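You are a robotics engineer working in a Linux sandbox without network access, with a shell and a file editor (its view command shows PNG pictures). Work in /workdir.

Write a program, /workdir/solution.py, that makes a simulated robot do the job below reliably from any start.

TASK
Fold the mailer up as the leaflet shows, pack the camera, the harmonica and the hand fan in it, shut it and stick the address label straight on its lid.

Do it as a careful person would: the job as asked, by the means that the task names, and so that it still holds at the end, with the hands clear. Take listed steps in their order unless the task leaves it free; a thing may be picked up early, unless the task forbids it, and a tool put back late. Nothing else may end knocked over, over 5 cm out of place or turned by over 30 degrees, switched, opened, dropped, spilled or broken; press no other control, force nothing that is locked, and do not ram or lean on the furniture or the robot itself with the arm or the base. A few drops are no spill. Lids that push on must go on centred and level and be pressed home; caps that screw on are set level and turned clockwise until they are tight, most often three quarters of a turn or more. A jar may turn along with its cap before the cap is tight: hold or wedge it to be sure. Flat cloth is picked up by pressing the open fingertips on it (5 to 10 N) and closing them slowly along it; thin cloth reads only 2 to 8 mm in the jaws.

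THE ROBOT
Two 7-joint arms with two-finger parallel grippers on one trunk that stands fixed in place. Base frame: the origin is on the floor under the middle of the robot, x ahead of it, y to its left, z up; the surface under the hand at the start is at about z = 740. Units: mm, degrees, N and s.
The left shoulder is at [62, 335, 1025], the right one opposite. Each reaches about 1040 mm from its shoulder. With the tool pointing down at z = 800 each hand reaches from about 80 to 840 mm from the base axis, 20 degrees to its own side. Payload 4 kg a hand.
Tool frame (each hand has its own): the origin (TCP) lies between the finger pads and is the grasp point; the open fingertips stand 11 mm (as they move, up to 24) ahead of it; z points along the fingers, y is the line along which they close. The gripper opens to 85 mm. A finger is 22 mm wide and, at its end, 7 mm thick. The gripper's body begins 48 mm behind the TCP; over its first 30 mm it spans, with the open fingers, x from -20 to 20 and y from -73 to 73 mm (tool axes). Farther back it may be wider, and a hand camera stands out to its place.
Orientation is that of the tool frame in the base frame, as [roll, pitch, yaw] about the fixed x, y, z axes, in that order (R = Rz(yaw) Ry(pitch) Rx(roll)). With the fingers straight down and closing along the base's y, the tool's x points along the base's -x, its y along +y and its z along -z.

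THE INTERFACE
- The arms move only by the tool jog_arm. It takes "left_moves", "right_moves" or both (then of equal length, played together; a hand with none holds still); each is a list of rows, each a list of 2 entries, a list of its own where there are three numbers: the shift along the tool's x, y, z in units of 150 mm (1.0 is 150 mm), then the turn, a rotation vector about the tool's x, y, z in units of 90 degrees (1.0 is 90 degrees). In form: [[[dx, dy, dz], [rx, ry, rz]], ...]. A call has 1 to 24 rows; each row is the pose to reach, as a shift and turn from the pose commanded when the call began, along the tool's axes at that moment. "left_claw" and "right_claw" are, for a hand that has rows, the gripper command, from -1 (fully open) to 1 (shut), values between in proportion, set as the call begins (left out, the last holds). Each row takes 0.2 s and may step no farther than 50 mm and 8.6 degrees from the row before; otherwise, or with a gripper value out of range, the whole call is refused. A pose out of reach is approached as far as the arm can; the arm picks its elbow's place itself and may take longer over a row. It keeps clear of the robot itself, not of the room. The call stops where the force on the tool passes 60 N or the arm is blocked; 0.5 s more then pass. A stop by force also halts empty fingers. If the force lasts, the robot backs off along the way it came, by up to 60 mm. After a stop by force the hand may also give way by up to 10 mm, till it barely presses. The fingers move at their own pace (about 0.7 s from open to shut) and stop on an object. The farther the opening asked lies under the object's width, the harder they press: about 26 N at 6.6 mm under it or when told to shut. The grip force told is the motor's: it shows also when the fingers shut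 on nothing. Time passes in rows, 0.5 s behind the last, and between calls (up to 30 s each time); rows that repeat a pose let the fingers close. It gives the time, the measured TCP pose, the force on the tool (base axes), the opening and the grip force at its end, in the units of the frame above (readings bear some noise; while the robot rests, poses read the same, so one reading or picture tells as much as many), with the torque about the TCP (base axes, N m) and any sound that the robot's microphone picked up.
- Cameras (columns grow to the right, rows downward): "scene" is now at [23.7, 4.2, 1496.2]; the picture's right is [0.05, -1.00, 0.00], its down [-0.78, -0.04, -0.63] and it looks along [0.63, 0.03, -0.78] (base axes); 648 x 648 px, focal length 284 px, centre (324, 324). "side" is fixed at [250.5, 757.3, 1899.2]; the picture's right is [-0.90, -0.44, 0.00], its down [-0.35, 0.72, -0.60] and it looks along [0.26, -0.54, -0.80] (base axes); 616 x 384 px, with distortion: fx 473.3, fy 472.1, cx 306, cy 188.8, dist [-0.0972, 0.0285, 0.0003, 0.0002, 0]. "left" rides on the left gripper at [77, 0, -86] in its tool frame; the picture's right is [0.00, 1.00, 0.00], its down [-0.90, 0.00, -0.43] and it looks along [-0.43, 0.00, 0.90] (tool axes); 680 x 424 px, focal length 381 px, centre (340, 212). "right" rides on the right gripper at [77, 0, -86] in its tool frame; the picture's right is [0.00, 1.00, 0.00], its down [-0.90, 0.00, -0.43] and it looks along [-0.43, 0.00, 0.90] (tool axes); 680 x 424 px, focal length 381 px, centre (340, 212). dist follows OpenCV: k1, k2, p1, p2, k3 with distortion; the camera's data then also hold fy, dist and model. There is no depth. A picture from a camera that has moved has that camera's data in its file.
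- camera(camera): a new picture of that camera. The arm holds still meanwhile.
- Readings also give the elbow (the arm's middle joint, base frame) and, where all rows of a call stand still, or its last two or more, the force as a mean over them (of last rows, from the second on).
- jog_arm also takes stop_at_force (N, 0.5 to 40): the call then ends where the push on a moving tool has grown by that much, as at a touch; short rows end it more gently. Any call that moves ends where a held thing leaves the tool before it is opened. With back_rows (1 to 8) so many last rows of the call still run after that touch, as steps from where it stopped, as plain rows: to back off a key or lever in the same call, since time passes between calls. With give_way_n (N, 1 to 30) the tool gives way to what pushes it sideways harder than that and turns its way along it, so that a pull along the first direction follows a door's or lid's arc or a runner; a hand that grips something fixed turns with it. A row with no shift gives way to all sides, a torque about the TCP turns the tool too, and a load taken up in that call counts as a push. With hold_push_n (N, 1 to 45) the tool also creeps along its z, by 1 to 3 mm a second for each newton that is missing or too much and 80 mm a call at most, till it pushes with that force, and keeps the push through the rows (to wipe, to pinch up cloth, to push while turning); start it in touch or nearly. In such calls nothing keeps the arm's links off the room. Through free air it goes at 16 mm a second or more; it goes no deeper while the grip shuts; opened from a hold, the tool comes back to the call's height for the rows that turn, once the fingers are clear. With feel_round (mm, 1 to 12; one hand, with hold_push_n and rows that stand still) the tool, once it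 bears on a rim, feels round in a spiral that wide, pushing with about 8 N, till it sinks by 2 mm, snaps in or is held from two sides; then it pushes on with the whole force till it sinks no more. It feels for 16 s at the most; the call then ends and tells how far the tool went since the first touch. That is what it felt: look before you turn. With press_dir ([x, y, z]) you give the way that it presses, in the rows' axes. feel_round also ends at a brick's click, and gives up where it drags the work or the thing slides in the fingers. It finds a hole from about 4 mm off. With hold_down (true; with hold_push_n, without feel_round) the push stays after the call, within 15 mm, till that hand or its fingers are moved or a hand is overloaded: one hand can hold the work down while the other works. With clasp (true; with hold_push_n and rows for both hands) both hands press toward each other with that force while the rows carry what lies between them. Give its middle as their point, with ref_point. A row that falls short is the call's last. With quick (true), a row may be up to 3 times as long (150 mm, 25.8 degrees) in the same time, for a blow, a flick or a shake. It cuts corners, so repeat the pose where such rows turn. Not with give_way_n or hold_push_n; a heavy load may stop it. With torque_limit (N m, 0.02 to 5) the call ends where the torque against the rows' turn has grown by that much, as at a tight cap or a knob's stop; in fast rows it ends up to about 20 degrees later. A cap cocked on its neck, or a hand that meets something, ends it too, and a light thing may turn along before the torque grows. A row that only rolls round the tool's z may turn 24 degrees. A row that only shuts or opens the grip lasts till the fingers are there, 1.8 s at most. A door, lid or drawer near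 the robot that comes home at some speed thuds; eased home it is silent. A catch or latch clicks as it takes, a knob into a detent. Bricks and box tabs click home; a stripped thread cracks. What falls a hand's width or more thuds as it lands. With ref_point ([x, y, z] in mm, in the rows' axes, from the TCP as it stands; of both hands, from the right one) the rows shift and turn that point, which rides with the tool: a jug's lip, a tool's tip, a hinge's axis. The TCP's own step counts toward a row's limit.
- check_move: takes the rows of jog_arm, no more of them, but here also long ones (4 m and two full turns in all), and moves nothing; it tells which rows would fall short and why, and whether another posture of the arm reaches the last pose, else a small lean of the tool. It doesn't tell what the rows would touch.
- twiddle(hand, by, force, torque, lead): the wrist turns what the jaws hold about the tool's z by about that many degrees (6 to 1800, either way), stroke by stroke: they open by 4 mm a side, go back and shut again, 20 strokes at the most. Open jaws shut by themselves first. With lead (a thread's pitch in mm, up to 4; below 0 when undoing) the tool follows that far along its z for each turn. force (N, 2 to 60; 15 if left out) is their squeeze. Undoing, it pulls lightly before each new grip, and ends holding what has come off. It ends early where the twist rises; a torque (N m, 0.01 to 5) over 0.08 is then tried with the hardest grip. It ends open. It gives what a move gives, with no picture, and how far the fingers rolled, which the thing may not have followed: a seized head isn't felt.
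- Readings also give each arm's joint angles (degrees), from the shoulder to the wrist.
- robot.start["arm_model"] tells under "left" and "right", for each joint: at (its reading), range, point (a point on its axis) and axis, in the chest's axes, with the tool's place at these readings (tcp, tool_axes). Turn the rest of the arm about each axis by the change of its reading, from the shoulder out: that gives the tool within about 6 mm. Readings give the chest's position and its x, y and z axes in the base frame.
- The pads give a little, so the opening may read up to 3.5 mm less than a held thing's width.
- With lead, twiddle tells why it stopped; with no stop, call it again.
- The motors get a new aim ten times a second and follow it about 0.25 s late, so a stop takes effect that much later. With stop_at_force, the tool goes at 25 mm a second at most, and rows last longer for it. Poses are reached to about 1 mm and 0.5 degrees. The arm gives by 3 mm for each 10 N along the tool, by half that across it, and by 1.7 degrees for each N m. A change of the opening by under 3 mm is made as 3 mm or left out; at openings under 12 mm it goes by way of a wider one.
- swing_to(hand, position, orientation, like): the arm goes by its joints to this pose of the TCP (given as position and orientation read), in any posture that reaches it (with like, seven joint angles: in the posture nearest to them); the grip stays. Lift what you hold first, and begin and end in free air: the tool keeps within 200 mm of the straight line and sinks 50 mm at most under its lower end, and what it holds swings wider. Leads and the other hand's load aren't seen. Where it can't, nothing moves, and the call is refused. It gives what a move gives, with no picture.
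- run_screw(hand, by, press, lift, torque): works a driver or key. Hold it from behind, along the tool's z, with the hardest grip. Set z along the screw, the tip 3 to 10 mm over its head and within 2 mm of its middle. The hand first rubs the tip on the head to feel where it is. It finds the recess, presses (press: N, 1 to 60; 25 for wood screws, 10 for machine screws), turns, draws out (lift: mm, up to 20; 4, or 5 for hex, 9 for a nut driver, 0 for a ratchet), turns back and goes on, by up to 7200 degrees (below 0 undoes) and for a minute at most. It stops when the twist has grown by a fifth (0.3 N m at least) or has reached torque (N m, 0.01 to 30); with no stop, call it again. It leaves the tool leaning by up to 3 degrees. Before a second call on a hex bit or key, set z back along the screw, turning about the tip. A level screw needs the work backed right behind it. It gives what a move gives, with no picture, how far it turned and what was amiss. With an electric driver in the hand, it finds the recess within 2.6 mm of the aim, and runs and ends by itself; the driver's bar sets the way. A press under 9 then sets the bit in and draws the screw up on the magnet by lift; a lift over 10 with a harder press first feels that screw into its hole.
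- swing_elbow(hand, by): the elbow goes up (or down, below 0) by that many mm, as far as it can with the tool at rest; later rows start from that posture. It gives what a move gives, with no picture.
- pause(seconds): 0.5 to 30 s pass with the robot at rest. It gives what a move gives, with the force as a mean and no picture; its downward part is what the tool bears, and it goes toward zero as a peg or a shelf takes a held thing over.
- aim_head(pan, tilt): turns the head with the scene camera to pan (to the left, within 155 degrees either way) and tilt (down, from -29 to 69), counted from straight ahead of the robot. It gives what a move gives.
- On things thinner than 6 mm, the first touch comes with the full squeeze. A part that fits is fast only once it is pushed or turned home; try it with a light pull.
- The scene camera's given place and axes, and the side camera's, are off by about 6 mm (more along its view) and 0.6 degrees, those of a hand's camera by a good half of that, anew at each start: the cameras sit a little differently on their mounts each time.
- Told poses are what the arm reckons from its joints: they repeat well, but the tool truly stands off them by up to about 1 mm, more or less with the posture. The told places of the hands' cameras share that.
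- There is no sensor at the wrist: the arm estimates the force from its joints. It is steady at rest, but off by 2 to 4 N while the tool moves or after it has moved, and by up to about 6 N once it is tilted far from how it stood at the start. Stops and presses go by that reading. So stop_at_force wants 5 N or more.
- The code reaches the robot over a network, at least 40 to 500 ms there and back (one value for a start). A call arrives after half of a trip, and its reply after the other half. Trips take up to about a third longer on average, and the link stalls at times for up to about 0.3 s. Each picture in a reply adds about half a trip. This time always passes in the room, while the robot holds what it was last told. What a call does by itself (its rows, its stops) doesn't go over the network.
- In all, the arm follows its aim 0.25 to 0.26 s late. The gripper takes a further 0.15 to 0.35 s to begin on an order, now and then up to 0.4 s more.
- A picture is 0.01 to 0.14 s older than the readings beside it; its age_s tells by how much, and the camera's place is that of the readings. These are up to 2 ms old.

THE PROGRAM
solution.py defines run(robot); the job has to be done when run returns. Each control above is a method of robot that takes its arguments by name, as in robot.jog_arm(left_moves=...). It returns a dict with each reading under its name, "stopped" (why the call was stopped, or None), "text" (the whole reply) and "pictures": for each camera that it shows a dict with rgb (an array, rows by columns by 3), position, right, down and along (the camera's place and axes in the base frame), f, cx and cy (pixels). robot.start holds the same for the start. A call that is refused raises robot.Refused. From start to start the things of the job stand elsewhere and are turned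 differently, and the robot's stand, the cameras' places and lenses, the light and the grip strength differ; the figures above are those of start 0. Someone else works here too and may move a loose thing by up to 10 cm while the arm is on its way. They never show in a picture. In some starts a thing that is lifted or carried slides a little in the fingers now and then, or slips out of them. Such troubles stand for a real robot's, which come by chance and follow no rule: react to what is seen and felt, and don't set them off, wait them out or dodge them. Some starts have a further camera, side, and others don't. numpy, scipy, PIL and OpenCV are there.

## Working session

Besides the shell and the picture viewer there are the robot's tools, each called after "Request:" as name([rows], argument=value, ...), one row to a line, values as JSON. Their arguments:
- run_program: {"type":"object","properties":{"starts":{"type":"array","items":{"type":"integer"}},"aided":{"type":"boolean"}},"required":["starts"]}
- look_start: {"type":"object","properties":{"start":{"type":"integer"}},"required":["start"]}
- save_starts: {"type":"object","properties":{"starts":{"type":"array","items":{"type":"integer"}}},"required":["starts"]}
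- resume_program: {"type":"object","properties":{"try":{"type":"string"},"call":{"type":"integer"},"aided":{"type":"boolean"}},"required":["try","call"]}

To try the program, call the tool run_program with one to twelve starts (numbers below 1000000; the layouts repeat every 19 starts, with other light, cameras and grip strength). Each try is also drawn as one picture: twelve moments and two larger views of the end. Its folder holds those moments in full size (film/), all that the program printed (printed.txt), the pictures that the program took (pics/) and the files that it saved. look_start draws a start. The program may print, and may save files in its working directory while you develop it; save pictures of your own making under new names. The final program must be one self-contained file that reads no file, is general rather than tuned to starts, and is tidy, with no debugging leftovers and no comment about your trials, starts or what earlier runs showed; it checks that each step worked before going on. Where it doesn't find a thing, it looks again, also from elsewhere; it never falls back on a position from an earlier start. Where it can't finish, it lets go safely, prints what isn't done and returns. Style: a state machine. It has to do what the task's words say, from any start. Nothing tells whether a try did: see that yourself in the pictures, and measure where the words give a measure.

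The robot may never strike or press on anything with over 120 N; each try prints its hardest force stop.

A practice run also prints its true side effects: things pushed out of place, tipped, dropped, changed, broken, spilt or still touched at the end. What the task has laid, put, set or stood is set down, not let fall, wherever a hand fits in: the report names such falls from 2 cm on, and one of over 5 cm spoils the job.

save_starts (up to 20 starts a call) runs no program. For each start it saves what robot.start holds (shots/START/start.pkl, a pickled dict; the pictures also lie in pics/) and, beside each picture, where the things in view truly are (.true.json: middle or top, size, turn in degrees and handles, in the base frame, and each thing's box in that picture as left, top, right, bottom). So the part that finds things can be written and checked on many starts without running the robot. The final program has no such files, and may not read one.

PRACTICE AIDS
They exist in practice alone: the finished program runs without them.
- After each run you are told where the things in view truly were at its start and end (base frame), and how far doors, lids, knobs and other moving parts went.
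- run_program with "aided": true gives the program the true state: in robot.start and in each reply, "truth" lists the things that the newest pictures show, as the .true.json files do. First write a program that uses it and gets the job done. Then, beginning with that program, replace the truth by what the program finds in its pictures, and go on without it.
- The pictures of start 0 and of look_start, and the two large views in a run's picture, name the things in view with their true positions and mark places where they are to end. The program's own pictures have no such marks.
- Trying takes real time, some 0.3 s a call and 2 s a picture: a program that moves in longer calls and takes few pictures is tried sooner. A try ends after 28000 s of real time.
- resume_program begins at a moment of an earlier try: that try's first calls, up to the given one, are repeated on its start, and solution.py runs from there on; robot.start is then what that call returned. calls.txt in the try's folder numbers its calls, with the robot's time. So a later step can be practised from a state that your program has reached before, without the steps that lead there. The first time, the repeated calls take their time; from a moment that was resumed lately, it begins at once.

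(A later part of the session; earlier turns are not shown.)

```bash
cd /workdir && cat dev/dbg.py dev/s1.py dev/s2.py dev/r.py
```

```text
# ---- development helpers
SH={'mailer ':'','left ':'L','right ':'R','front ':'f','back ':'b','inner wall':'in','outer wall':'out','wall top':'top','lid wing':'wing','tuck flap':'tuck'}
def truth(a): return {t['name']:t for t in a.reading.get('truth',[])}
def tr(a,tag='',joints=False):
    o=[]
    for n,t in truth(a).items():
        if n=='mailer': o.append(f"M{[int(c) for c in t['centre']]}y{t['yaw']+90:.0f}t{t['tilt']}".replace(' ',''))
        elif 'now' in t:
            for k,v in SH.items(): n=n.replace(k,v)
            if abs(t['now'])>1.6: o.append(f"{n}={t['now']:.0f}")
    L=a.reading
    f=lambda s:str([int(round(x)) for x in a.force(s)]).replace(' ','')
    ex=[]
    for s in HAND:
        e=np.linalg.norm(a.pose(s)[0]-a.aim[s][0]); r=np.degrees(Rotation.from_matrix(a.pose(s)[1].T@a.aim[s][1]).magnitude())
        if e>3+0.5*np.linalg.norm(a.force(s)) or r>3: ex.append(f'{HAND[s]} OFF {e:.0f}mm {r:.0f}deg')
        q=a.read(s,'joint angles'); m=np.minimum(q-[-175,-126,-175,2,-175,-117,-175],[175,126,175,145,175,117,175]-q)
        if joints or m.min()<6: ex.append(HAND[s][0]+str([int(x) for x in q]).replace(' ',''))
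    if L['stopped']: ex.append('STOP '+L['stopped'][:100])
    print(tag,f"t{L['t']:.0f}",' '.join(sorted(o)),'FL'+f(1),'FR'+f(-1),*ex,*[l for l in L['text'].split('\n') if 'sound' in l or 'heard' in l or 'click' in l])
CENT={'mailer':(0,0),'mailer back wall':(98.6,0),'mailer front wall':(-98.1,0),'mailer lid':(195.4,0),'mailer tuck flap':(288.6,0)}
for sd,sg in (('left',1),('right',-1)):
    for n,(u,v) in {'back ear':(97.2,128.9),'front ear':(-97.2,128.9),'inner wall':(0,213.2),'lid wing':(196,118.4),'outer wall':(0,137.9),'wall top':(0,175.9)}.items(): CENT[f'mailer {sd} {n}']=(u,sg*v)
def true_box(a):
    T=truth(a)
    flat=[t for n,t in T.items() if n in CENT and t['centre'][2]<742.5]
    if len(flat)<3: m=T['mailer']; return Frame(m['centre'][0],m['centre'][1],m['yaw']+90)
    A=np.array([CENT[t['name']] for t in flat],float); c=np.array([t['centre'][:2] for t in flat],float)
    za=(A-A.mean(0))@[1,1j]; zc=(c-c.mean(0))@[1,1j]; w=(zc*za.conj()).sum(); w/=abs(w)
    o=c.mean(0)@[1,1j]-w*(A.mean(0)@[1,1j])
    return Frame(o.real,o.imag,np.degrees(np.angle(w)))
def ang(a,name,default=None):
    t=truth(a).get('mailer '+name); return t['now'] if t else default
WORLD=Frame(0,0,0)
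def home(a):
    for s in (-1,1):
        if a.read(s,'joint angles')[6]<0:
            p,_=WORLD.mirrored(s).pose((480,230,270))
            a.note(a.robot.swing_to(hand=HAND[s],position=p.tolist(),orientation=[180,0,180],like=HOME_JOINTS)); a.aim[s]=a.pose(s)
def back_angle(a,C):
    for k in range(4):
        T=truth(a)
        if 'mailer back wall' in T: return T['mailer back wall']['now']
        if 'mailer lid' in T:
            u,v,z=C.local(T['mailer lid']['centre']); return np.degrees(np.arctan2(z-1.5,u-64))
        a.picture('scene')
    return 72
def ease(a,s,want=(0,0,0)):
    lat=a.force(s)-want; lat[2]=0
    a.move({s:[a.shifted(s,0.5*lat)]},step=4)
def pinch_front(F,v,theta,depth=27,side=0):
    p,R=F.pose((-64,v,69-depth),90,side,90)
    T=turn(F.axes@[0,theta-90,0]); o=F.point(-64,v,1.5)
    return o+T@(p-o),T@R
def front_wall(a,F):
    V=35
    def arc(phi,r,lean,W=38,up=0,dz=0):
        return F.pose((-64-r*cos(phi)-1.5*sin(phi),V,1.5+r*sin(phi)-1.5*cos(phi)+dz),90,lean,180,(0,W/2,tip_reach(W)-up))
    away=-90+max(0,-F.yaw)
    hold=lambda z:F.pose((35,V-15,z),away-90,42,away)
    a.travel({-1:hold(30),1:arc(0,73,6.5,dz=30)},120,{1:38,-1:0}); a.picture('scene'); tr(a,'above')
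    a.move({-1:[hold(8),hold(-12)],1:[arc(0,73,6.5,dz=6),arc(0,73,6.5,dz=-4)]},step=6)
    ease(a,-1,F.axes@[5,0,0]); tr(a,'eased')
    a.move({1:[arc(0,55.5,6.5,dz=-4),arc(0,55.5,6.5),arc(6,55.5,6.5)]},step=3); tr(a,'6')
    a.move({1:[arc(*k) for k in ((14,55.5,7),(22,56,9),(30,57,11),(38,58,12),(46,59,12))]},step=5); tr(a,'46')
    if ang(a,'front wall',30)<15: raise Trouble('slip')
    a.move({1:[arc(34,70,12),arc(26,80,12)]},step=15)
    a.grip({1:60}); tr(a,'off')
    a.move({1:[arc(15,76,12,60,15),arc(15,61,12,60,15)]},step=6); tr(a,'again')
    a.move({1:[arc(p,r,l,60,15) for p,r,l in ((25,61,12),(35,62,10),(45,63,7),(55,65,3))]+[pinch_front(F,V,90)]},step=6); tr(a,'64')
    a.grip({1:0}); tr(a,'pinched'); print(a.opening(1))
    a.move({-1:[hold(10)]}); a.move({-1:[a.backed(-1,150)]})
def park(a,sides=HAND,grips=None,h=150): a.travel({s:WORLD.mirrored(s).pose((440,400,260),25) for s in sides},h,grips)
def rolled(F,pose,v,deg):
    R=turn(F.axes@[-deg*F.side,0,0]); o=F.point(0,v,0); return o+R@(pose[0]-o),R@pose[1]
def place(a,C):
    park(a,[-1])
    up=np.array([0,0,3.]); g=pinch_front(C,35,90)
    a.move({1:[a.shifted(1,up),(g[0]+up,g[1]),g]},step=12,swing=3); tr(a,'moved')
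    a.move({1:[pinch_front(C,35,t) for t in (97,104,111,118,125,132,124,116,108,100,92,84,76,68)]}); tr(a,'68')
def back_wall(a,C):
    g=a.aim[1]; F=C.mirrored(-1)
    def back(th,v=88):
        k=lambda *y:np.interp(th,[13,60,90,112,140],y)
        return F.touch(outside('back',190,v,back=th),90,k(65,68,60,52,40),k(90,72,65,60,60))
    a.move({1:[rolled(C,g,247,4),rolled(C,g,247,8)]},step=12)
    a.travel({-1:back(10,v=180)},120,{-1:0})
    a.move({-1:[back(10,v=134)]},step=20); tr(a,'under')
    a.move({1:[rolled(C,g,247,4),g]},step=12); tr(a,'lowered')
    a.grip({1:40}); a.move({1:[a.backed(1,55)]}); tr(a,'let go')
    hold=lambda z:C.pose((-25,10,z),0,36,97)
    a.travel({1:hold(40)},100,{1:0}); a.move({1:[hold(15),hold(-8)]},step=6); ease(a,1); a.picture('scene'); tr(a,'held')
    a.move({-1:[back(13,v=110),back(18)]},step=12)
    a.move({-1:[back(t) for t in range(24,105,8)]}); tr(a,'104')
    hold2=lambda z:C.pose((-5,182,z),0,35,90)
    a.move({1:[hold(10),hold(40),hold2(45),hold2(12)]}); a.move({1:[hold2(-8)]},step=6); ease(a,1); a.picture('scene'); tr(a,'held2')
    a.move({-1:[back(t) for t in range(110,147,6)]}); a.note(a.robot.pause(seconds=5)); tr(a,'146')
    a.move({-1:[back(t) for t in range(140,69,-5)]+[back(66,v=200)]}); tr(a,'done')
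def overbend(a,C):
    F=C.mirrored(-1)
    push=lambda t,r=57:F.touch(outside('front',-64-r,35,front=t),270,np.interp(t,[70,150],[20,15]),180)
    a.move({-1:[a.backed(-1,60)]})
    a.travel({-1:F.pose((-90,190,130),180,10,120)},130); a.travel({-1:push(56,62)},130); a.picture('scene'); tr(a,'pre')
    a.move({-1:[push(t) for t in range(62,143,8)]}); tr(a,'142')
    a.move({-1:[push(t) for t in range(145,175,3)]}); a.note(a.robot.pause(seconds=2)); tr(a,'held')
    a.move({-1:[push(t) for t in range(166,75,-6)]+[push(76,110)]}); tr(a,'rel')
    a.move({1:[a.shifted(1,[0,0,25])]}); a.move({1:[a.backed(1,100)]})
def hold_front(a,box,s,theta):
    H=box.mirrored(s)
    a.travel({s:pinch_front(H,55,theta,-10,15)},100,{s:40}); a.move({s:[pinch_front(H,55,theta,27,15)]},step=15); a.grip({s:0})
    a.move({s:[pinch_front(H,55,90,27,15)]},step=12,swing=5)
def let_go(a,s):
    a.grip({s:45}); a.move({s:[a.backed(s,70)]})
def ears(a,F,thb):
    s=F.side
    back=lambda e,gap=0:F.touch(outside('back_ear',102,144,back=thb,back_ear=e),0,55,88,gap)
    front=lambda e:F.touch(outside('front_ear',-102,144,front=90,front_ear=e),0,15,90)
    p=back(0,18); pre=(p[0]-45*p[1][:,2],p[1])
    a.travel({s:pre},150,{s:0}); a.move({s:[p]},step=20); a.picture('scene'); tr(a,'back ear start')
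    a.move({s:[back(e) for e in range(0,151,10)]}); tr(a,'back ear 150')
    a.move({s:[back(e) for e in range(138,50,-12)]+[back(54,25)]}); tr(a,'rel')
    a.travel({s:front(-60)},100); tr(a,'front ear start')
    a.move({s:[front(e) for e in range(-50,171,11)]}); a.note(a.robot.pause(seconds=2)); tr(a,'front ear 170')
    a.move({s:[front(e) for e in range(160,60,-10)]}); a.move({s:[a.shifted(s,[0,0,70])]}); a.picture(HAND[s]); tr(a,'rel')
def pinch_lid(H,depth=26,**angles):
    d=np.array([cos(55),sin(55),0]); tip=np.array([254,90,1.5])-depth*d
    p,b,c=folded('lid',[tip,tip+d,tip+[d[1],-d[0],0]],angles)
    return H.pinch(p,b-p,c-p)
def hold_lid(a,H,thb):
    s=H.side
    a.travel({s:pinch_lid(H,-25,back=thb)},200,{s:50}); a.move({s:[pinch_lid(H,back=thb)]},step=15); a.picture('scene'); tr(a,'at lid'); a.grip({s:0})
    a.move({s:[pinch_lid(H,back=thb+(90-thb)*k,lid=8*k) for k in np.linspace(0,1,9)]}); tr(a,f'lid up {a.opening(s)}')
def side_wall(a,F,pivot):
    s=F.side; g=a.aim[-s]; H=F.mirrored(-s); U=-20
    def push(t,r=120,gap=0): return F.touch(outside('inner',U*t/90,103.2+r,outer=t),np.interp(t,[45,85],[90,0]),np.interp(t,[35,90],[50,17]),np.interp(t,[35,90],[90,115]),gap)
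    a.move({-s:[rolled(H,g,pivot,np.degrees(62/(pivot+247)))]},step=12,swing=4)
    a.travel({s:F.pose((0,285,32),90,50,90)},110,{s:0}); a.move({s:[F.pose((0,226,28),90,50,90)]},step=15); a.picture('scene'); tr(a,'under')
    a.move({-s:[g],s:[push(20)]},step=8,swing=3); tr(a,'down')
    a.move({s:[push(t) for t in range(25,91,5)]}); tr(a,'90')
    def over(b,W=56):
        spot,n=outside('inner',U,179.2+np.interp(b,[0,90],[49,46]),outer=91,top=b/2,inner=b/2)
        return F.pose(spot,0,np.interp(b,[20,60],[17,8]),np.interp(b,[20,60],[115,180]),(0,-W/2-7.3,tip_reach(W)))
    a.grip({s:56}); tr(a,'opened')
    a.move({s:[over(b) for b in range(30,91,10)]},step=8); a.picture('scene'); tr(a,'over')
    for b in (15,28,40,52,62,72,80):
        r=np.interp(b,[0,90],[42,33]); v=96.3-r*cos(b)-1.5*sin(b); z=70.6-r*sin(b)+1.5*cos(b); W=105.5-v
        a.move({s:[F.pose((U,v,z+1.5),0,8,180,(0,-W/2,tip_reach(W)))]},{s:W},step=4); tr(a,f'b{b} W{W:.0f}/{a.opening(s):.0f}')
        if a.force(s)[2]>30: raise Trouble('jam')
    a.move({s:[F.pose((U,99.7,39),0,8,180)]},{s:0},step=2); tr(a,f'shut {a.opening(s)}')
    a.grip({s:40}); tr(a,'open'); a.move({s:[a.backed(s,110)]}); a.picture(HAND[s]); tr(a,'up')
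def run(robot):
    a=Arms(robot); box=true_box(a); home(a)
    front_wall(a,box)
    C=Frame(480,30,0)
    place(a,C); back_wall(a,C); overbend(a,C)
    park(a,h=200); a.picture('scene'); tr(a,'parked')
    C=true_box(a); thb=back_angle(a,C)
    hold_front(a,C,-1,ang(a,'front wall',88)); tr(a,f'hold front {thb}')
    ears(a,C,thb); park(a,[1]); let_go(a,-1); park(a,[-1])
    hold_front(a,C,1,88)
    ears(a,C.mirrored(-1),thb)
    hold_lid(a,C.mirrored(-1),thb); let_go(a,1)
    side_wall(a,C,247)
```

View /workdir/v/a.png

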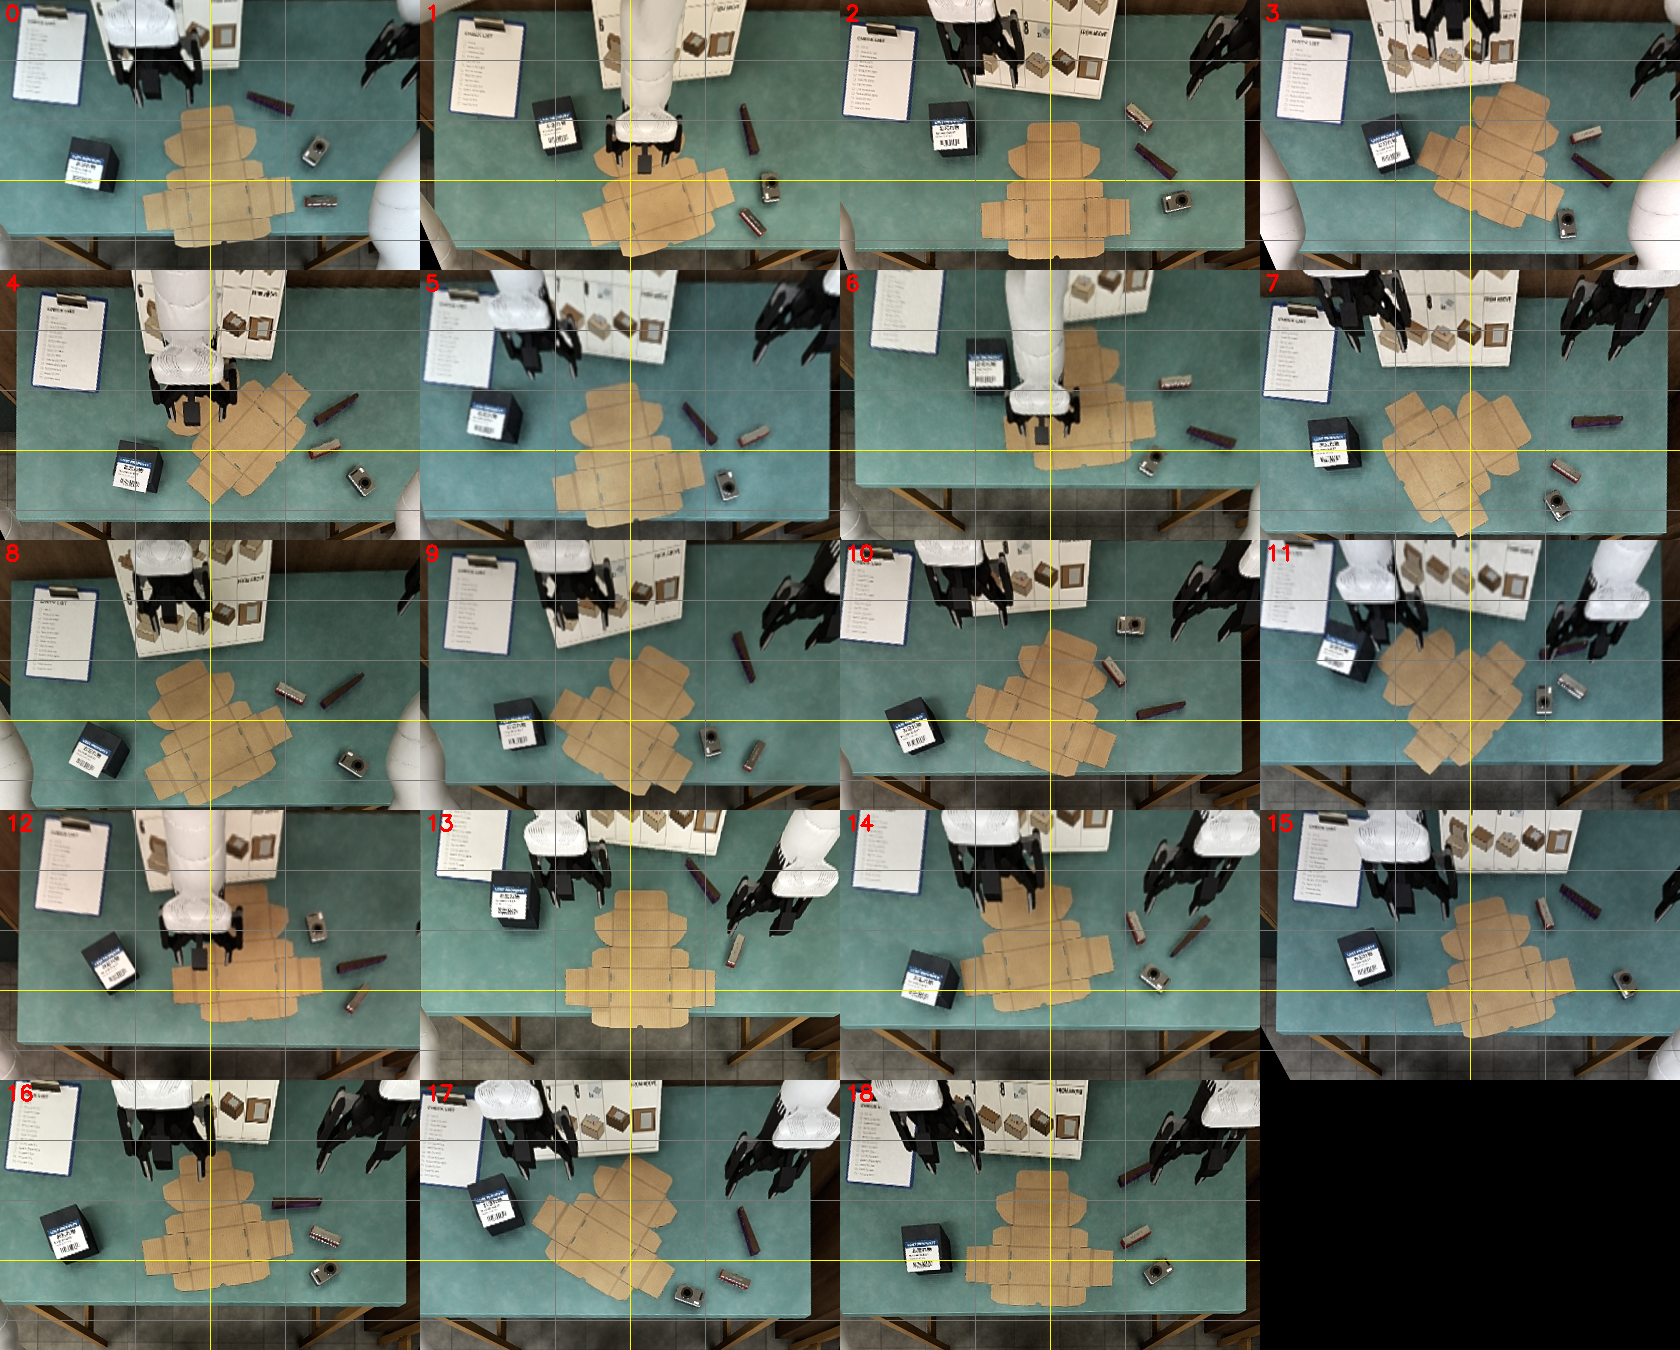

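```bash
cd /workdir && ls runs | tail -5 && ls runs/$(ls runs | tail -1) && cat dev/last.sh && cat dev/mock.py && cat dev/kin.py && cat runs/$(ls runs | tail -1)/calls.txt | cut -c1-100 | head -60
```

```text
025_start18
026_start18
027_start18
028_start18
029_start18
calls.txt
film
film.png
pics
printed.txt
solution.py
d=$(ls -d /workdir/runs/* | tail -1); echo $d; python3 - "$d" "${1:-0}" <<'P'
import sys
t=open(sys.argv[1]+'/printed.txt').read(); t=t[:max(0,len(t)-1900)]
print('\n'.join(l[:220] for l in t.split('\n')[int(sys.argv[2]):]))
P
"""Dry run: echoes poses, reports reach / clearance problems."""
import sys,pickle,numpy as np,math
sys.path.insert(0,'/workdir/dev')
from kin import Arm
from scipy.spatial.transform import Rotation as Rot
from scipy.spatial import cKDTree
def reach(w): return math.sqrt(57.5**2-(w/2-5.7)**2)-33
def cloud(W):
    t=reach(W); P=[]
    for z,hw,hx in [(t,W/2+7.3,11),(t-9,W/2+7.3,11),(t-18,W/2+7.3,11),(t-34,W/2+20,13),(t-50,W/2+32-W/12,14),(-48,50+W*.27,20),(-64,62+W*.13,20),(-78,58+W*.17,20)]:
        P+=[(x,y,z) for x in (-hx,hx) for y in ([-hw,hw,-W/2,W/2] if z>-20 else np.linspace(-hw,hw,7))]
    for z in range(-50,-320,-20):
        r=37 if z>-140 else 46
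        P+=[(r*math.cos(a),r*math.sin(a),z) for a in np.arange(0,6.28,.52)]
    P+=[(x,y,z) for x in (55,78,100) for y in (-21,21) for z in (-115,-80)]
    P+=[(85,y,z) for y in (-45,0,45) for z in (-150,-175,-200)]
    return np.array(P)
class Mock:
    class Refused(Exception): pass
    def __init__(s,start=18,quiet=False):
        s.start=pickle.load(open(f'/workdir/shots/{start}/start.pkl','rb')); s.t=0; s.arm={h:Arm(h) for h in ('left','right')}
        s.p={h:np.array(s.start[h+'_position']) for h in s.arm}; s.R={h:Rot.from_euler('xyz',s.start[h+'_orientation'],degrees=True).as_matrix() for h in s.arm}
        s.q={h:np.radians(s.start[h+'_joint angles']) for h in s.arm}; s.W={h:85 for h in s.arm}; s.log=[]; s.quiet=quiet; s.obst=[]
    def reply(s):
        r={'t':s.t,'stopped':None,'text':'','pictures':{c:None for c in ('scene','left','right','side')},'truth':[]}
        for h in s.arm:
            r.update({h+'_position':s.p[h],h+'_orientation':Rot.from_matrix(s.R[h]).as_euler('xyz',degrees=True),h+'_contact_force':[0,0,0],h+'_moment':[0,0,0],h+'_grip_width':s.W[h],h+'_gripper_force':0,h+'_joint angles':np.degrees(s.q[h])})
        return r
    def camera(s,camera): return s.reply()
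    def pause(s,seconds): s.t+=seconds; return s.reply()
    def aim_head(s,**k): return s.reply()
    def swing_to(s,hand,position,orientation,like=None):
        s.p[hand]=np.array(position); s.R[hand]=Rot.from_euler('xyz',orientation,degrees=True).as_matrix()
        s.q[hand]=s.arm[hand].ik(s.p[hand],s.R[hand],np.radians(like))[0]; return s.reply()
    def jog_arm(s,**k):
        base={h:(s.p[h].copy(),s.R[h].copy()) for h in s.arm}; bad={}
        def flag(key,val,worse=max): bad[key]=round(worse(val,bad.get(key,val)))
        for h in s.arm:
            if h+'_claw' in k: s.W[h]=(1-k[h+'_claw'])*42.5
        n=len(k.get('left_moves') or k['right_moves']); assert n<=24
        for i in range(n):
            for h in s.arm:
                if h+'_moves' not in k: continue
                d,r=k[h+'_moves'][i]; p=base[h][0]+base[h][1]@np.array(d)*150; R=base[h][1]@Rot.from_rotvec(np.array(r)*90,degrees=True).as_matrix()
                assert np.linalg.norm(p-s.p[h])<50.01 and Rot.from_matrix(R.T@s.R[h]).magnitude()<np.radians(8.61)
                s.p[h],s.R[h]=p,R
                w=p-309.5*R[:,2]; sp=np.linalg.norm(w-[62,335 if h=='left' else -335,1025])
                if sp<262: flag(h+' near',sp,min)
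                if sp>712: flag(h+' far',sp)
                if w[0]<175 and abs(w[1])<400 and w[2]<1150: flag(h+' chest x',w[0],min)
                s.q[h],e=s.arm[h].ik(p,R,s.q[h],25)
                if e>3: flag(h+' ik '+str(np.where(np.minimum(s.q[h]-s.arm[h].lo,s.arm[h].hi-s.q[h])<.01)[0]+1),e)
                if abs(s.q[h][5])<np.radians(8): flag(h+' wrist straight',abs(np.degrees(s.q[h][5])),min)
            C={h:s.p[h]+cloud(s.W[h])@s.R[h].T for h in s.arm}
            d=cKDTree(C['left']).query(C['right'])[0].min()
            if d<22: flag('hands',d,min)
            for h in s.arm:
                if h+'_moves' not in k: continue
                z=C[h][24:,2].min()-740
                if z<8: flag(h+' body low',z,min)
                for name,f in s.obst:
                    c=f(C[h])
                    if c<8: flag(h+' '+name,c,min)
        s.t+=n*.2+.5
        if bad:
            s.log.append(bad)
            if not s.quiet: print('   !!',bad)
        return s.reply()
if __name__=='__main__':
    ns={}; src=open('/workdir/solution.py').read()
    src+='''
def tr(a,tag='',joints=False): print(tag,end='; ')
_tb=[None]
def true_box(a): return BOX
'''
    exec(src,ns); ns['BOX']=ns['Frame'](*map(float,sys.argv[1].split(',')))
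    m=Mock(); a=ns['Arms'](m); ns['home'](a); m.start=m.reply(); ns['run'](m); print('t',m.t)
import pickle,numpy as np,math
from scipy.spatial.transform import Rotation as Rot
AM=pickle.load(open('/workdir/shots/0/start.pkl','rb'))['arm_model']
def rod(a,t):
    K=np.array([[0,-a[2],a[1]],[a[2],0,-a[0]],[-a[1],a[0],0]]); return np.eye(3)+math.sin(t)*K+(1-math.cos(t))*K@K
class Arm:
    def __init__(s,h):
        m=AM[h]; s.h=h; s.at=np.radians(m['at']); s.lo,s.hi=np.radians(m['range']).T
        s.pt=np.array(m['point'])+[0,0,1025]; s.ax=np.array(m['axis']); s.ax/=np.linalg.norm(s.ax,axis=1)[:,None]
        s.tcp=np.array(m['tcp'])+[0,0,1025]; s.R0=np.array(m['tool_axes']).T
    def fk(s,q):
        R=np.eye(3); t=np.zeros(3); P=[];A=[]
        for i in range(7):
            P.append(R@s.pt[i]+t); A.append(R@s.ax[i])
            Ri=rod(s.ax[i],q[i]-s.at[i]); t=t+R@(s.pt[i]-Ri@s.pt[i]); R=R@Ri
        return R@s.tcp+t,R@s.R0,np.array(P),np.array(A)
    def ik(s,p,R,q,it=60):
        q=q.copy()
        for _ in range(it):
            x,Rx,P,A=s.fk(q)
            e=np.r_[(p-x)/300,Rot.from_matrix(R@Rx.T).as_rotvec()]
            J=np.vstack([np.cross(A,x-P).T/300,A.T])
            m=np.radians(20); g=np.maximum(0,s.lo+m-q)-np.maximum(0,q-s.hi+m)
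            if np.linalg.norm(e)<1e-3 and _>3: break
            Jp=J.T@np.linalg.inv(J@J.T+1e-3*np.eye(6))
            dq=Jp@e+(np.eye(7)-Jp@J)@g*0.3
            dq*=min(1,0.2/np.abs(dq).max()); q=np.clip(q+dq,s.lo,s.hi)
        return q,np.linalg.norm(e)*300
if __name__=='__main__':
    a=Arm('right'); x,R,P,A=a.fk(np.radians([39.8, 48.2, 52.1, 117.8, -57.4, 44.3, -123.6])); print(x,P[3])
    print(np.linalg.norm(P[3]-P[1]),np.linalg.norm(P[5]-P[3]),np.linalg.norm(x-P[5]))
1 6.0 s jog_arm
2 7.3 s jog_arm
3 7.5 s camera
4 9.9 s jog_arm
5 11.0 s jog_arm
6 13.7 s jog_arm
7 16.4 s jog_arm
8 18.3 s jog_arm
9 19.6 s jog_arm
10 22.0 s jog_arm
11 24.7 s jog_arm
12 26.2 s jog_arm
13 27.1 s jog_arm
14 28.7 s jog_arm
15 34.0 s jog_arm
16 35.5 s jog_arm
17 39.1 s jog_arm
18 40.6 s jog_arm
19 44.5 s jog_arm
20 45.8 s jog_arm
21 47.4 s jog_arm
22 48.9 s jog_arm
23 50.0 s jog_arm
24 54.3 s jog_arm
25 56.8 s jog_arm
26 57.8 s jog_arm
27 58.0 s camera
28 60.0 s jog_arm
29 62.9 s jog_arm
30 65.0 s jog_arm
31 66.5 s jog_arm
32 67.6 s jog_arm
33 67.7 s camera
34 69.9 s jog_arm
35 75.6 s pause
36 79.9 s jog_arm
37 81.1 s jog_arm
38 85.0 s jog_arm
39 88.7 s jog_arm
40 88.9 s camera
41 91.9 s jog_arm
42 94.5 s jog_arm
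43 97.2 s pause
44 101.5 s jog_arm
45 102.4 s jog_arm
46 103.7 s jog_arm
47 109.2 s jog_arm
48 111.8 s jog_arm
49 112.0 s camera
50 112.3 s camera
51 112.6 s camera
52 112.8 s camera
53 113.1 s camera
54 119.0 s jog_arm
55 120.9 s jog_arm
56 122.4 s jog_arm
57 124.3 s jog_arm
58 127.4 s jog_arm
59 128.7 s jog_arm
60 128.9 s camera
```

```bash
cd /workdir/runs && grep -l "back wall=14\|bwall=14" */printed.txt; for r in 021 022 023 024; do echo == $r; grep -h "bwall=1[0-9][0-9]" ${r}_*/printed.txt | cut -c1-200 | head -14; done
```

```text
021_start18/printed.txt
029_start18/printed.txt
== 021
100 t62 M[475,14,741]y5t0 Rwing=16 bwall=101 fwall=65 lid=5 FL[2,3,18] FR[1,-1,2] l[-20,60,-50,117,58,7,116] r[-25,71,-58,72,0,70,76]
136 t72 M[466,21,741]y3t0 Rwing=12 bwall=133 FL[-1,-1,20] FR[1,0,3] l[-52,80,-68,116,55,27,144] r[-9,64,-47,78,9,58,64]
166 t74 Lbear=-10 M[465,21,741]y3t0 Rbear=-9 Rwing=12 bwall=143 FL[-1,0,20] FR[7,-2,29] l[-52,80,-68,116,55,27,144] right OFF 20mm 1deg r[3,51,-36,88,18,48,49]
== 022
134 t74 M[466,21,741]y3t0 Rwing=12 bwall=133 FL[-1,0,20] FR[1,-2,2]
138 [ 1.8 -1.8  4.5] t76 Lbear=-2 M[466,21,741]y3t0 Rbear=-2 Rwing=12 bwall=136 FL[-1,0,20] FR[2,-2,4]
142 [ 2.7 -1.7  4.5] t79 Lbear=-5 M[465,21,741]y3t0 Rbear=-5 Rwing=12 bwall=138 FL[-2,0,20] FR[3,-2,4]
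held [ 1.4 -2.   5.2] t106 Lbear=-6 M[465,21,741]y3t0 Rbear=-6 Rwing=12 bwall=138 FL[-2,0,21] FR[1,-2,5]
130 [ 0.4 -1.6  1.9] t109 M[465,21,741]y3t0 Rwing=12 bwall=128 FL[-2,0,20] FR[0,-2,2]
115 [ 0.2 -0.7  2.4] t111 M[465,21,741]y3t0 Rwing=12 bwall=112 FL[-2,0,20] FR[0,-1,2]
== 023
== 024
```

```bash
cd /workdir/runs && sed -n '/^def back_wall/,/^def run/p' 021_start18/solution.py | head -50; cat 021_start18/printed.txt | cut -c1-200 | tail -8; echo; cat 028_start18/printed.txt | cut -c1-220 | head -30
```

```text
def back_wall(a,C):
    g=a.aim[1]; F=C.mirrored(-1)
    def back(th,v=None):
        k=lambda *y:np.interp(th,[13,60,90,112,128,160],y)
        return F.touch(outside('back',64+k(126,126,126,126,55,55),v or k(88,88,88,88,45,45),back=th),90,k(65,68,60,52,42,15),k(90,72,65,60,55,55))
    a.move({1:[rolled(C,g,247,5),rolled(C,g,247,11)]},step=12)
    a.travel({-1:back(14,v=175)},120,{-1:0})
    a.move({-1:[back(14)]},step=20); tr(a,'under')
    a.move({1:[rolled(C,g,247,5),g]},step=12); tr(a,'lowered')
    a.grip({1:40}); a.move({1:[a.backed(1,55)]})
    hold=lambda z:F.pose((-20,-40,z),0,36,-95)
    a.travel({1:hold(40)},100,{1:0}); a.move({1:[hold(15),hold(-4)]},step=6); ease(a,1); a.picture('scene'); tr(a,'held')
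    a.move({-1:[back(t) for t in range(20,61,8)]}); tr(a,'60')
    a.move({-1:[back(t) for t in range(68,101,8)]}); tr(a,'100',1)
    a.move({-1:[back(t) for t in range(92,43,-8)]}); tr(a,'relaxed')
    hold2=lambda z:F.pose((-10,-165,z),0,45,-95)
    a.move({1:[hold(10),hold(45),hold2(45),hold2(14)]}); a.move({1:[hold2(-3)]},step=5); ease(a,1); a.picture('scene'); tr(a,'held2',1)
    a.move({-1:[back(t) for t in range(56,113,8)]}); tr(a,'112')
    a.move({-1:[back(t) for t in range(116,137,4)]}); tr(a,'136',1)
    a.move({-1:[back(t) for t in range(142,167,6)]}); tr(a,'166',1); a.picture('scene')
    a.move({-1:[back(t) for t in (156,146,136,128,122,116,108,100,92,84,76)]+[back(72,v=200)]}); tr(a,'done')
    a.move({1:[hold2(10),hold2(60)]})
def run(robot):
100 t62 M[475,14,741]y5t0 Rwing=16 bwall=101 fwall=65 lid=5 FL[2,3,18] FR[1,-1,2] l[-20,60,-50,117,58,7,116] r[-25,71,-58,72,0,70,76]
relaxed t64 M[475,14,741]y5t0 Rwing=14 bwall=54 fwall=65 lid=2 FL[2,3,18] FR[-1,-2,1]
held2 t68 M[466,21,742]y3t0 Rwing=12 bwall=46 FL[-1,0,20] FR[0,-4,1] l[-52,80,-68,116,55,27,144] r[-25,86,-62,57,-1,68,92]
112 t70 Lout=2 M[466,21,745]y3t2 Rwing=19 lid=4 FL[-1,0,20] FR[1,-2,0]
136 t72 M[466,21,741]y3t0 Rwing=12 bwall=133 FL[-1,-1,20] FR[1,0,3] l[-52,80,-68,116,55,27,144] r[-9,64,-47,78,9,58,64]
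166 t74 Lbear=-10 M[465,21,741]y3t0 Rbear=-9 Rwing=12 bwall=143 FL[-1,0,20] FR[7,-2,29] l[-52,80,-68,116,55,27,144] right OFF 20mm 1deg r[3,51,-36,88,18,48,49]
done t78 Lbear=-4 M[464,21,741]y2t0 Rbear=-4 Rwing=12 bwall=72 FL[-2,0,20] FR[-1,-2,2]
parked t83 Lbear=-4 M[464,21,741]y2t0 Rwing=12 FL[0,0,-1] FR[-2,-1,0]

above t7 M[478,45,741]y-2t0 FL[0,0,1] FR[-1,-2,2]
eased t11 M[478,45,741]y-2t0 FL[-1,3,10] FR[2,0,28] right OFF 19mm 1deg
6 t14 M[480,45,741]y-3t0 fwall=3 FL[-14,0,-2] FR[3,0,26] right OFF 19mm 1deg
46 t16 M[480,45,741]y-3t0 fwall=38 FL[-13,2,2] FR[4,0,26] right OFF 19mm 1deg
off t19 M[480,45,741]y-3t0 fwall=14 FL[2,0,0] FR[3,0,26] right OFF 19mm 1deg
again t22 M[480,45,741]y-3t0 fwall=13 FL[-9,1,3] FR[4,0,26] right OFF 19mm 1deg
64 t24 M[480,45,741]y-3t0 fwall=61 FL[-4,0,-2] FR[3,0,26] right OFF 19mm 1deg
pinched t26 M[480,45,741]y-3t0 fwall=89 FL[0,2,0] FR[3,0,26] right OFF 19mm 1deg
3.2
moved t35 M[481,31,742]y0t0 fwall=89 FL[0,2,2] FR[-1,0,1]
76 t38 M[481,32,742]y0t0 fwall=76 FL[1,2,1] FR[0,0,2]
under t45 Lout=2 Ltop=2 M[481,38,782]y1t11 Rwing=2 fwall=72 FL[-1,2,-1] FR[1,-6,-1]
lowered t47 M[482,34,754]y2t11 Rwing=6 fwall=86 FL[1,3,3] FR[0,-5,0]
held t57 M[490,37,742]y4t0 Rwing=25 bwall=12 fwall=59 lid=2 FL[-1,2,24] FR[-1,-5,0]
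108 t60 M[489,38,741]y4t0 Rwing=22 bwall=108 fwall=59 lid=5 FL[-1,4,24] FR[4,-1,4]
relaxed t64 M[489,37,741]y4t0 Rwing=10 bwall=44 fwall=59 FL[-1,4,24] FR[-1,-3,1]
pre t76 M[489,37,741]y4t0 bwall=44 fwall=58 FL[-2,0,20] FR[0,0,-2]
138 t79 M[489,37,741]y4t0 bwall=44 fwall=128 FL[-2,0,20] FR[0,0,5]
150 t81 Lfear=-7 M[489,37,741]y4t0 Rfear=-7 bwall=44 fwall=139 FL[-1,0,20] FR[-4,1,8]
162 t83 Lfear=-29 M[489,37,741]y4t0 Rfear=-29 bwall=44 fwall=148 FL[-1,0,20] FR[-7,0,16]
174 t85 Lfear=-74 M[489,37,741]y4t0 Rfear=-74 bwall=44 fwall=160 FL[-1,0,20] FR[-4,0,17]
held t88 Lfear=-76 M[489,37,741]y4t0 Rfear=-76 bwall=44 fwall=161 FL[-1,0,20] FR[-4,0,16]
rel t93 Lfear=-41 M[489,37,741]y4t0 Rfear=-41 bwall=44 fwall=93 FL[-2,0,20] FR[-2,0,0]
parked t103 Lfear=-41 M[488,38,741]y4t0 Rfear=-41 FL[-2,1,0] FR[0,0,1] r[19,13,37,97,-8,71,175]
hold front 55 t112 Lfear=-41 M[488,38,742]y4t0 Rfear=-41 Rwing=10 bwall=42 fwall=90 FL[-2,0,-1] FR[-1,-2,5]
back ear start t116 Lbear=-3 M[487,32,742]y2t0 Rfear=-41 bwall=37 fwall=91 FL[2,12,5] FR[-4,-8,3] left OFF 10mm 1deg
back ear 150 t121 Lbear=135 M[489,38,742]y4t0 Rfear=-41 bwall=40 fwall=90 FL[-4,3,0] FR[-1,-1,1]
rel t123 Lbear=68 Lfear=-41 M[488,38,742]y4t0 Rfear=-41 fwall=90 FL[-1,1,-1] FR[-2,0,0]
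front ear start t126 Lfear=-41 M[488,38,742]y4t0 Rfear=-41 bwall=40 fwall=90 FL[-1,2,0] FR[0,0,0]
front ear 170 t133 Lbear=68 Lfear=168 M[488,39,742]y4t0 Rfear=-41 bwall=40 fwall=90 FL[1,0,-1] FR[-1,-1,2]
```

View /workdir/runs/028_start18/film.png

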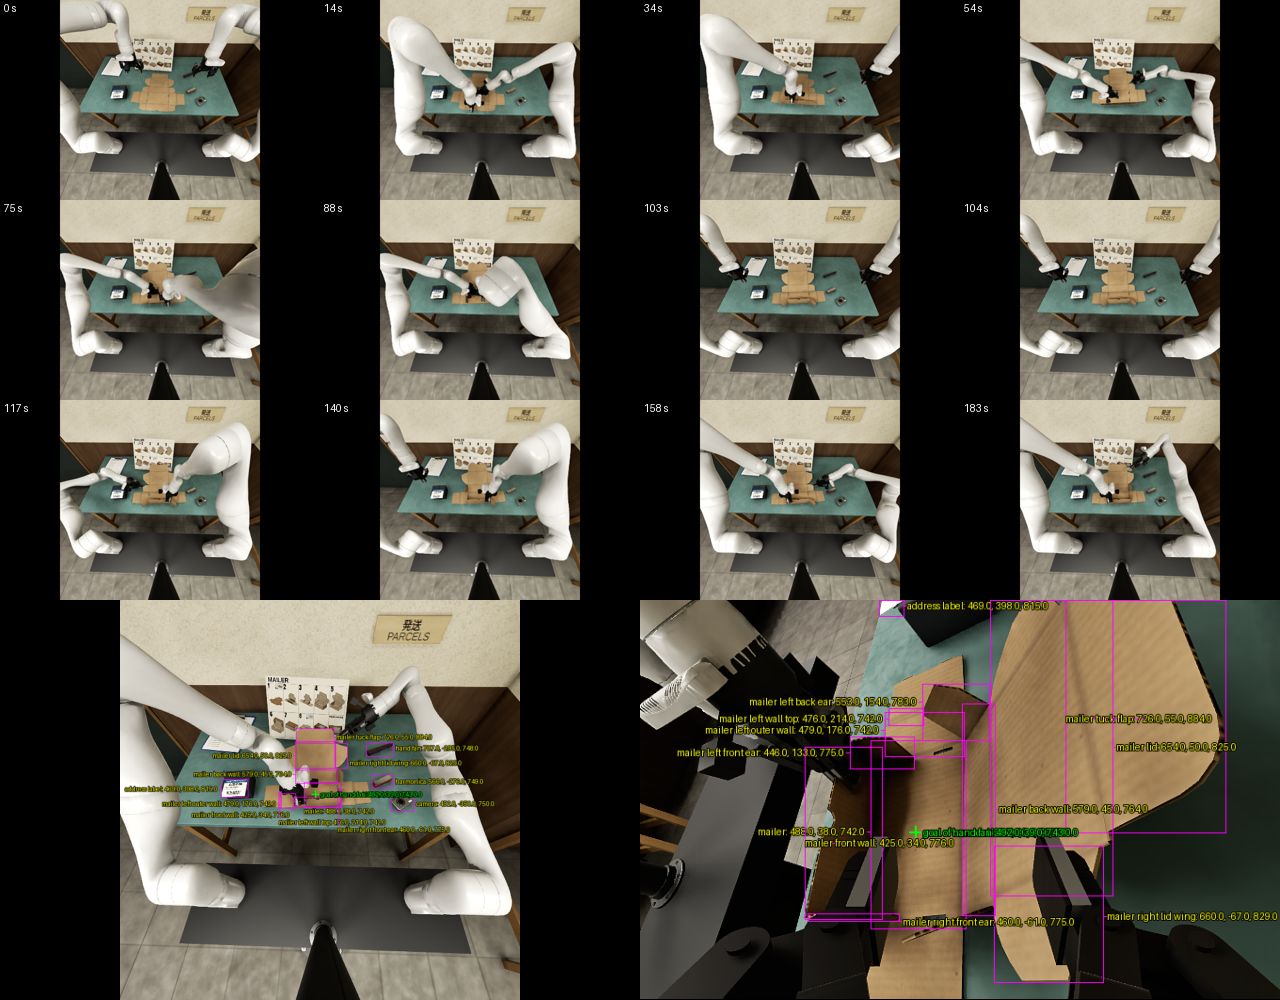

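```bash
cd /workdir/runs && cat 029_start18/printed.txt | cut -c1-200 | sed -n 10,20p; sed -n '/^def overbend/,/^def hold_front/p' 028_start18/solution.py; sed -n '/^def run/,$p' 028_start18/solution.py
```

```text
moved t36 M[481,30,742]y0t0 fwall=89 FL[-2,2,3] FR[-1,1,2]
68 t39 M[481,32,742]y0t0 fwall=68 FL[1,1,2] FR[0,0,0]
under t46 Lout=2 M[481,34,771]y0t8 fwall=65 FL[0,0,0] FR[0,-3,2]
lowered t47 M[481,32,747]y1t5 Rwing=4 fwall=73 FL[0,4,2] FR[-2,-4,1]
let go t50 Lout=2 M[481,32,749]y1t4 Rwing=4 fwall=63 FL[0,2,-1] FR[-1,-3,1]
held t58 M[481,33,741]y1t0 Rwing=11 bwall=7 fwall=62 lid=2 FL[0,2,25] FR[-2,-4,1]
104 t63 M[485,40,741]y6t0 Rwing=16 bwall=105 fwall=62 lid=6 FL[0,6,26] FR[2,-1,1]
held2 t68 M[398,72,742]y-22t0 Rwing=10 FL[-1,-1,25] FR[0,-1,1]
146 t76 M[398,72,742]y-22t0 Rwing=14 bwall=77 lid=4 FL[-1,-1,26] FR[0,-2,2]
done t80 M[398,72,742]y-22t0 Rwing=10 bwall=43 FL[-1,0,26] FR[-1,-3,2]
pre t89 M[398,72,742]y-22t0 fwall=61 FL[-1,-1,26] FR[0,-1,0]
def overbend(a,C):
    F=C.mirrored(-1)
    hold=lambda z:C.pose((32,0,z),0,40,90)
    push=lambda t,r=58:F.touch(outside('front',-64-r,35,front=t),270,np.interp(t,[70,150],[20,15]),180)
    a.move({1:[hold(35),hold(14)]}); a.move({1:[hold(-6)]},step=6); ease(a,1)
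    a.travel({-1:push(50,62)},130); a.picture('scene'); tr(a,'pre')
    a.move({-1:[push(t) for t in range(58,139,8)]}); tr(a,'138')
    for t in (150,162,174): a.move({-1:[push(t-6),push(t)]},step=3); tr(a,t)
    a.note(a.robot.pause(seconds=3)); tr(a,'held')
    a.move({-1:[push(t) for t in range(166,75,-6)]+[push(76,110)]}); tr(a,'rel')
    a.move({1:[hold(14),hold(100)]})
def hold_front(a,box,s,theta):
def run(robot):
    a=Arms(robot); box=true_box(a); home(a)
    front_wall(a,box)
    C=Frame(480,30,0)
    place(a,C); back_wall(a,C); overbend(a,C)
    park(a,h=200); a.picture('scene'); tr(a,'parked')
    C=true_box(a); thb=back_angle(a,C)
    hold_front(a,C,-1,ang(a,'front wall',88)); tr(a,f'hold front {thb}')
    ears(a,C,thb); park(a,[1]); let_go(a,-1); park(a,[-1])
    hold_front(a,C,1,88)
    ears(a,C.mirrored(-1),thb)
    hold_lid(a,C.mirrored(-1),thb); let_go(a,1)
    side_wall(a,C,247)
```

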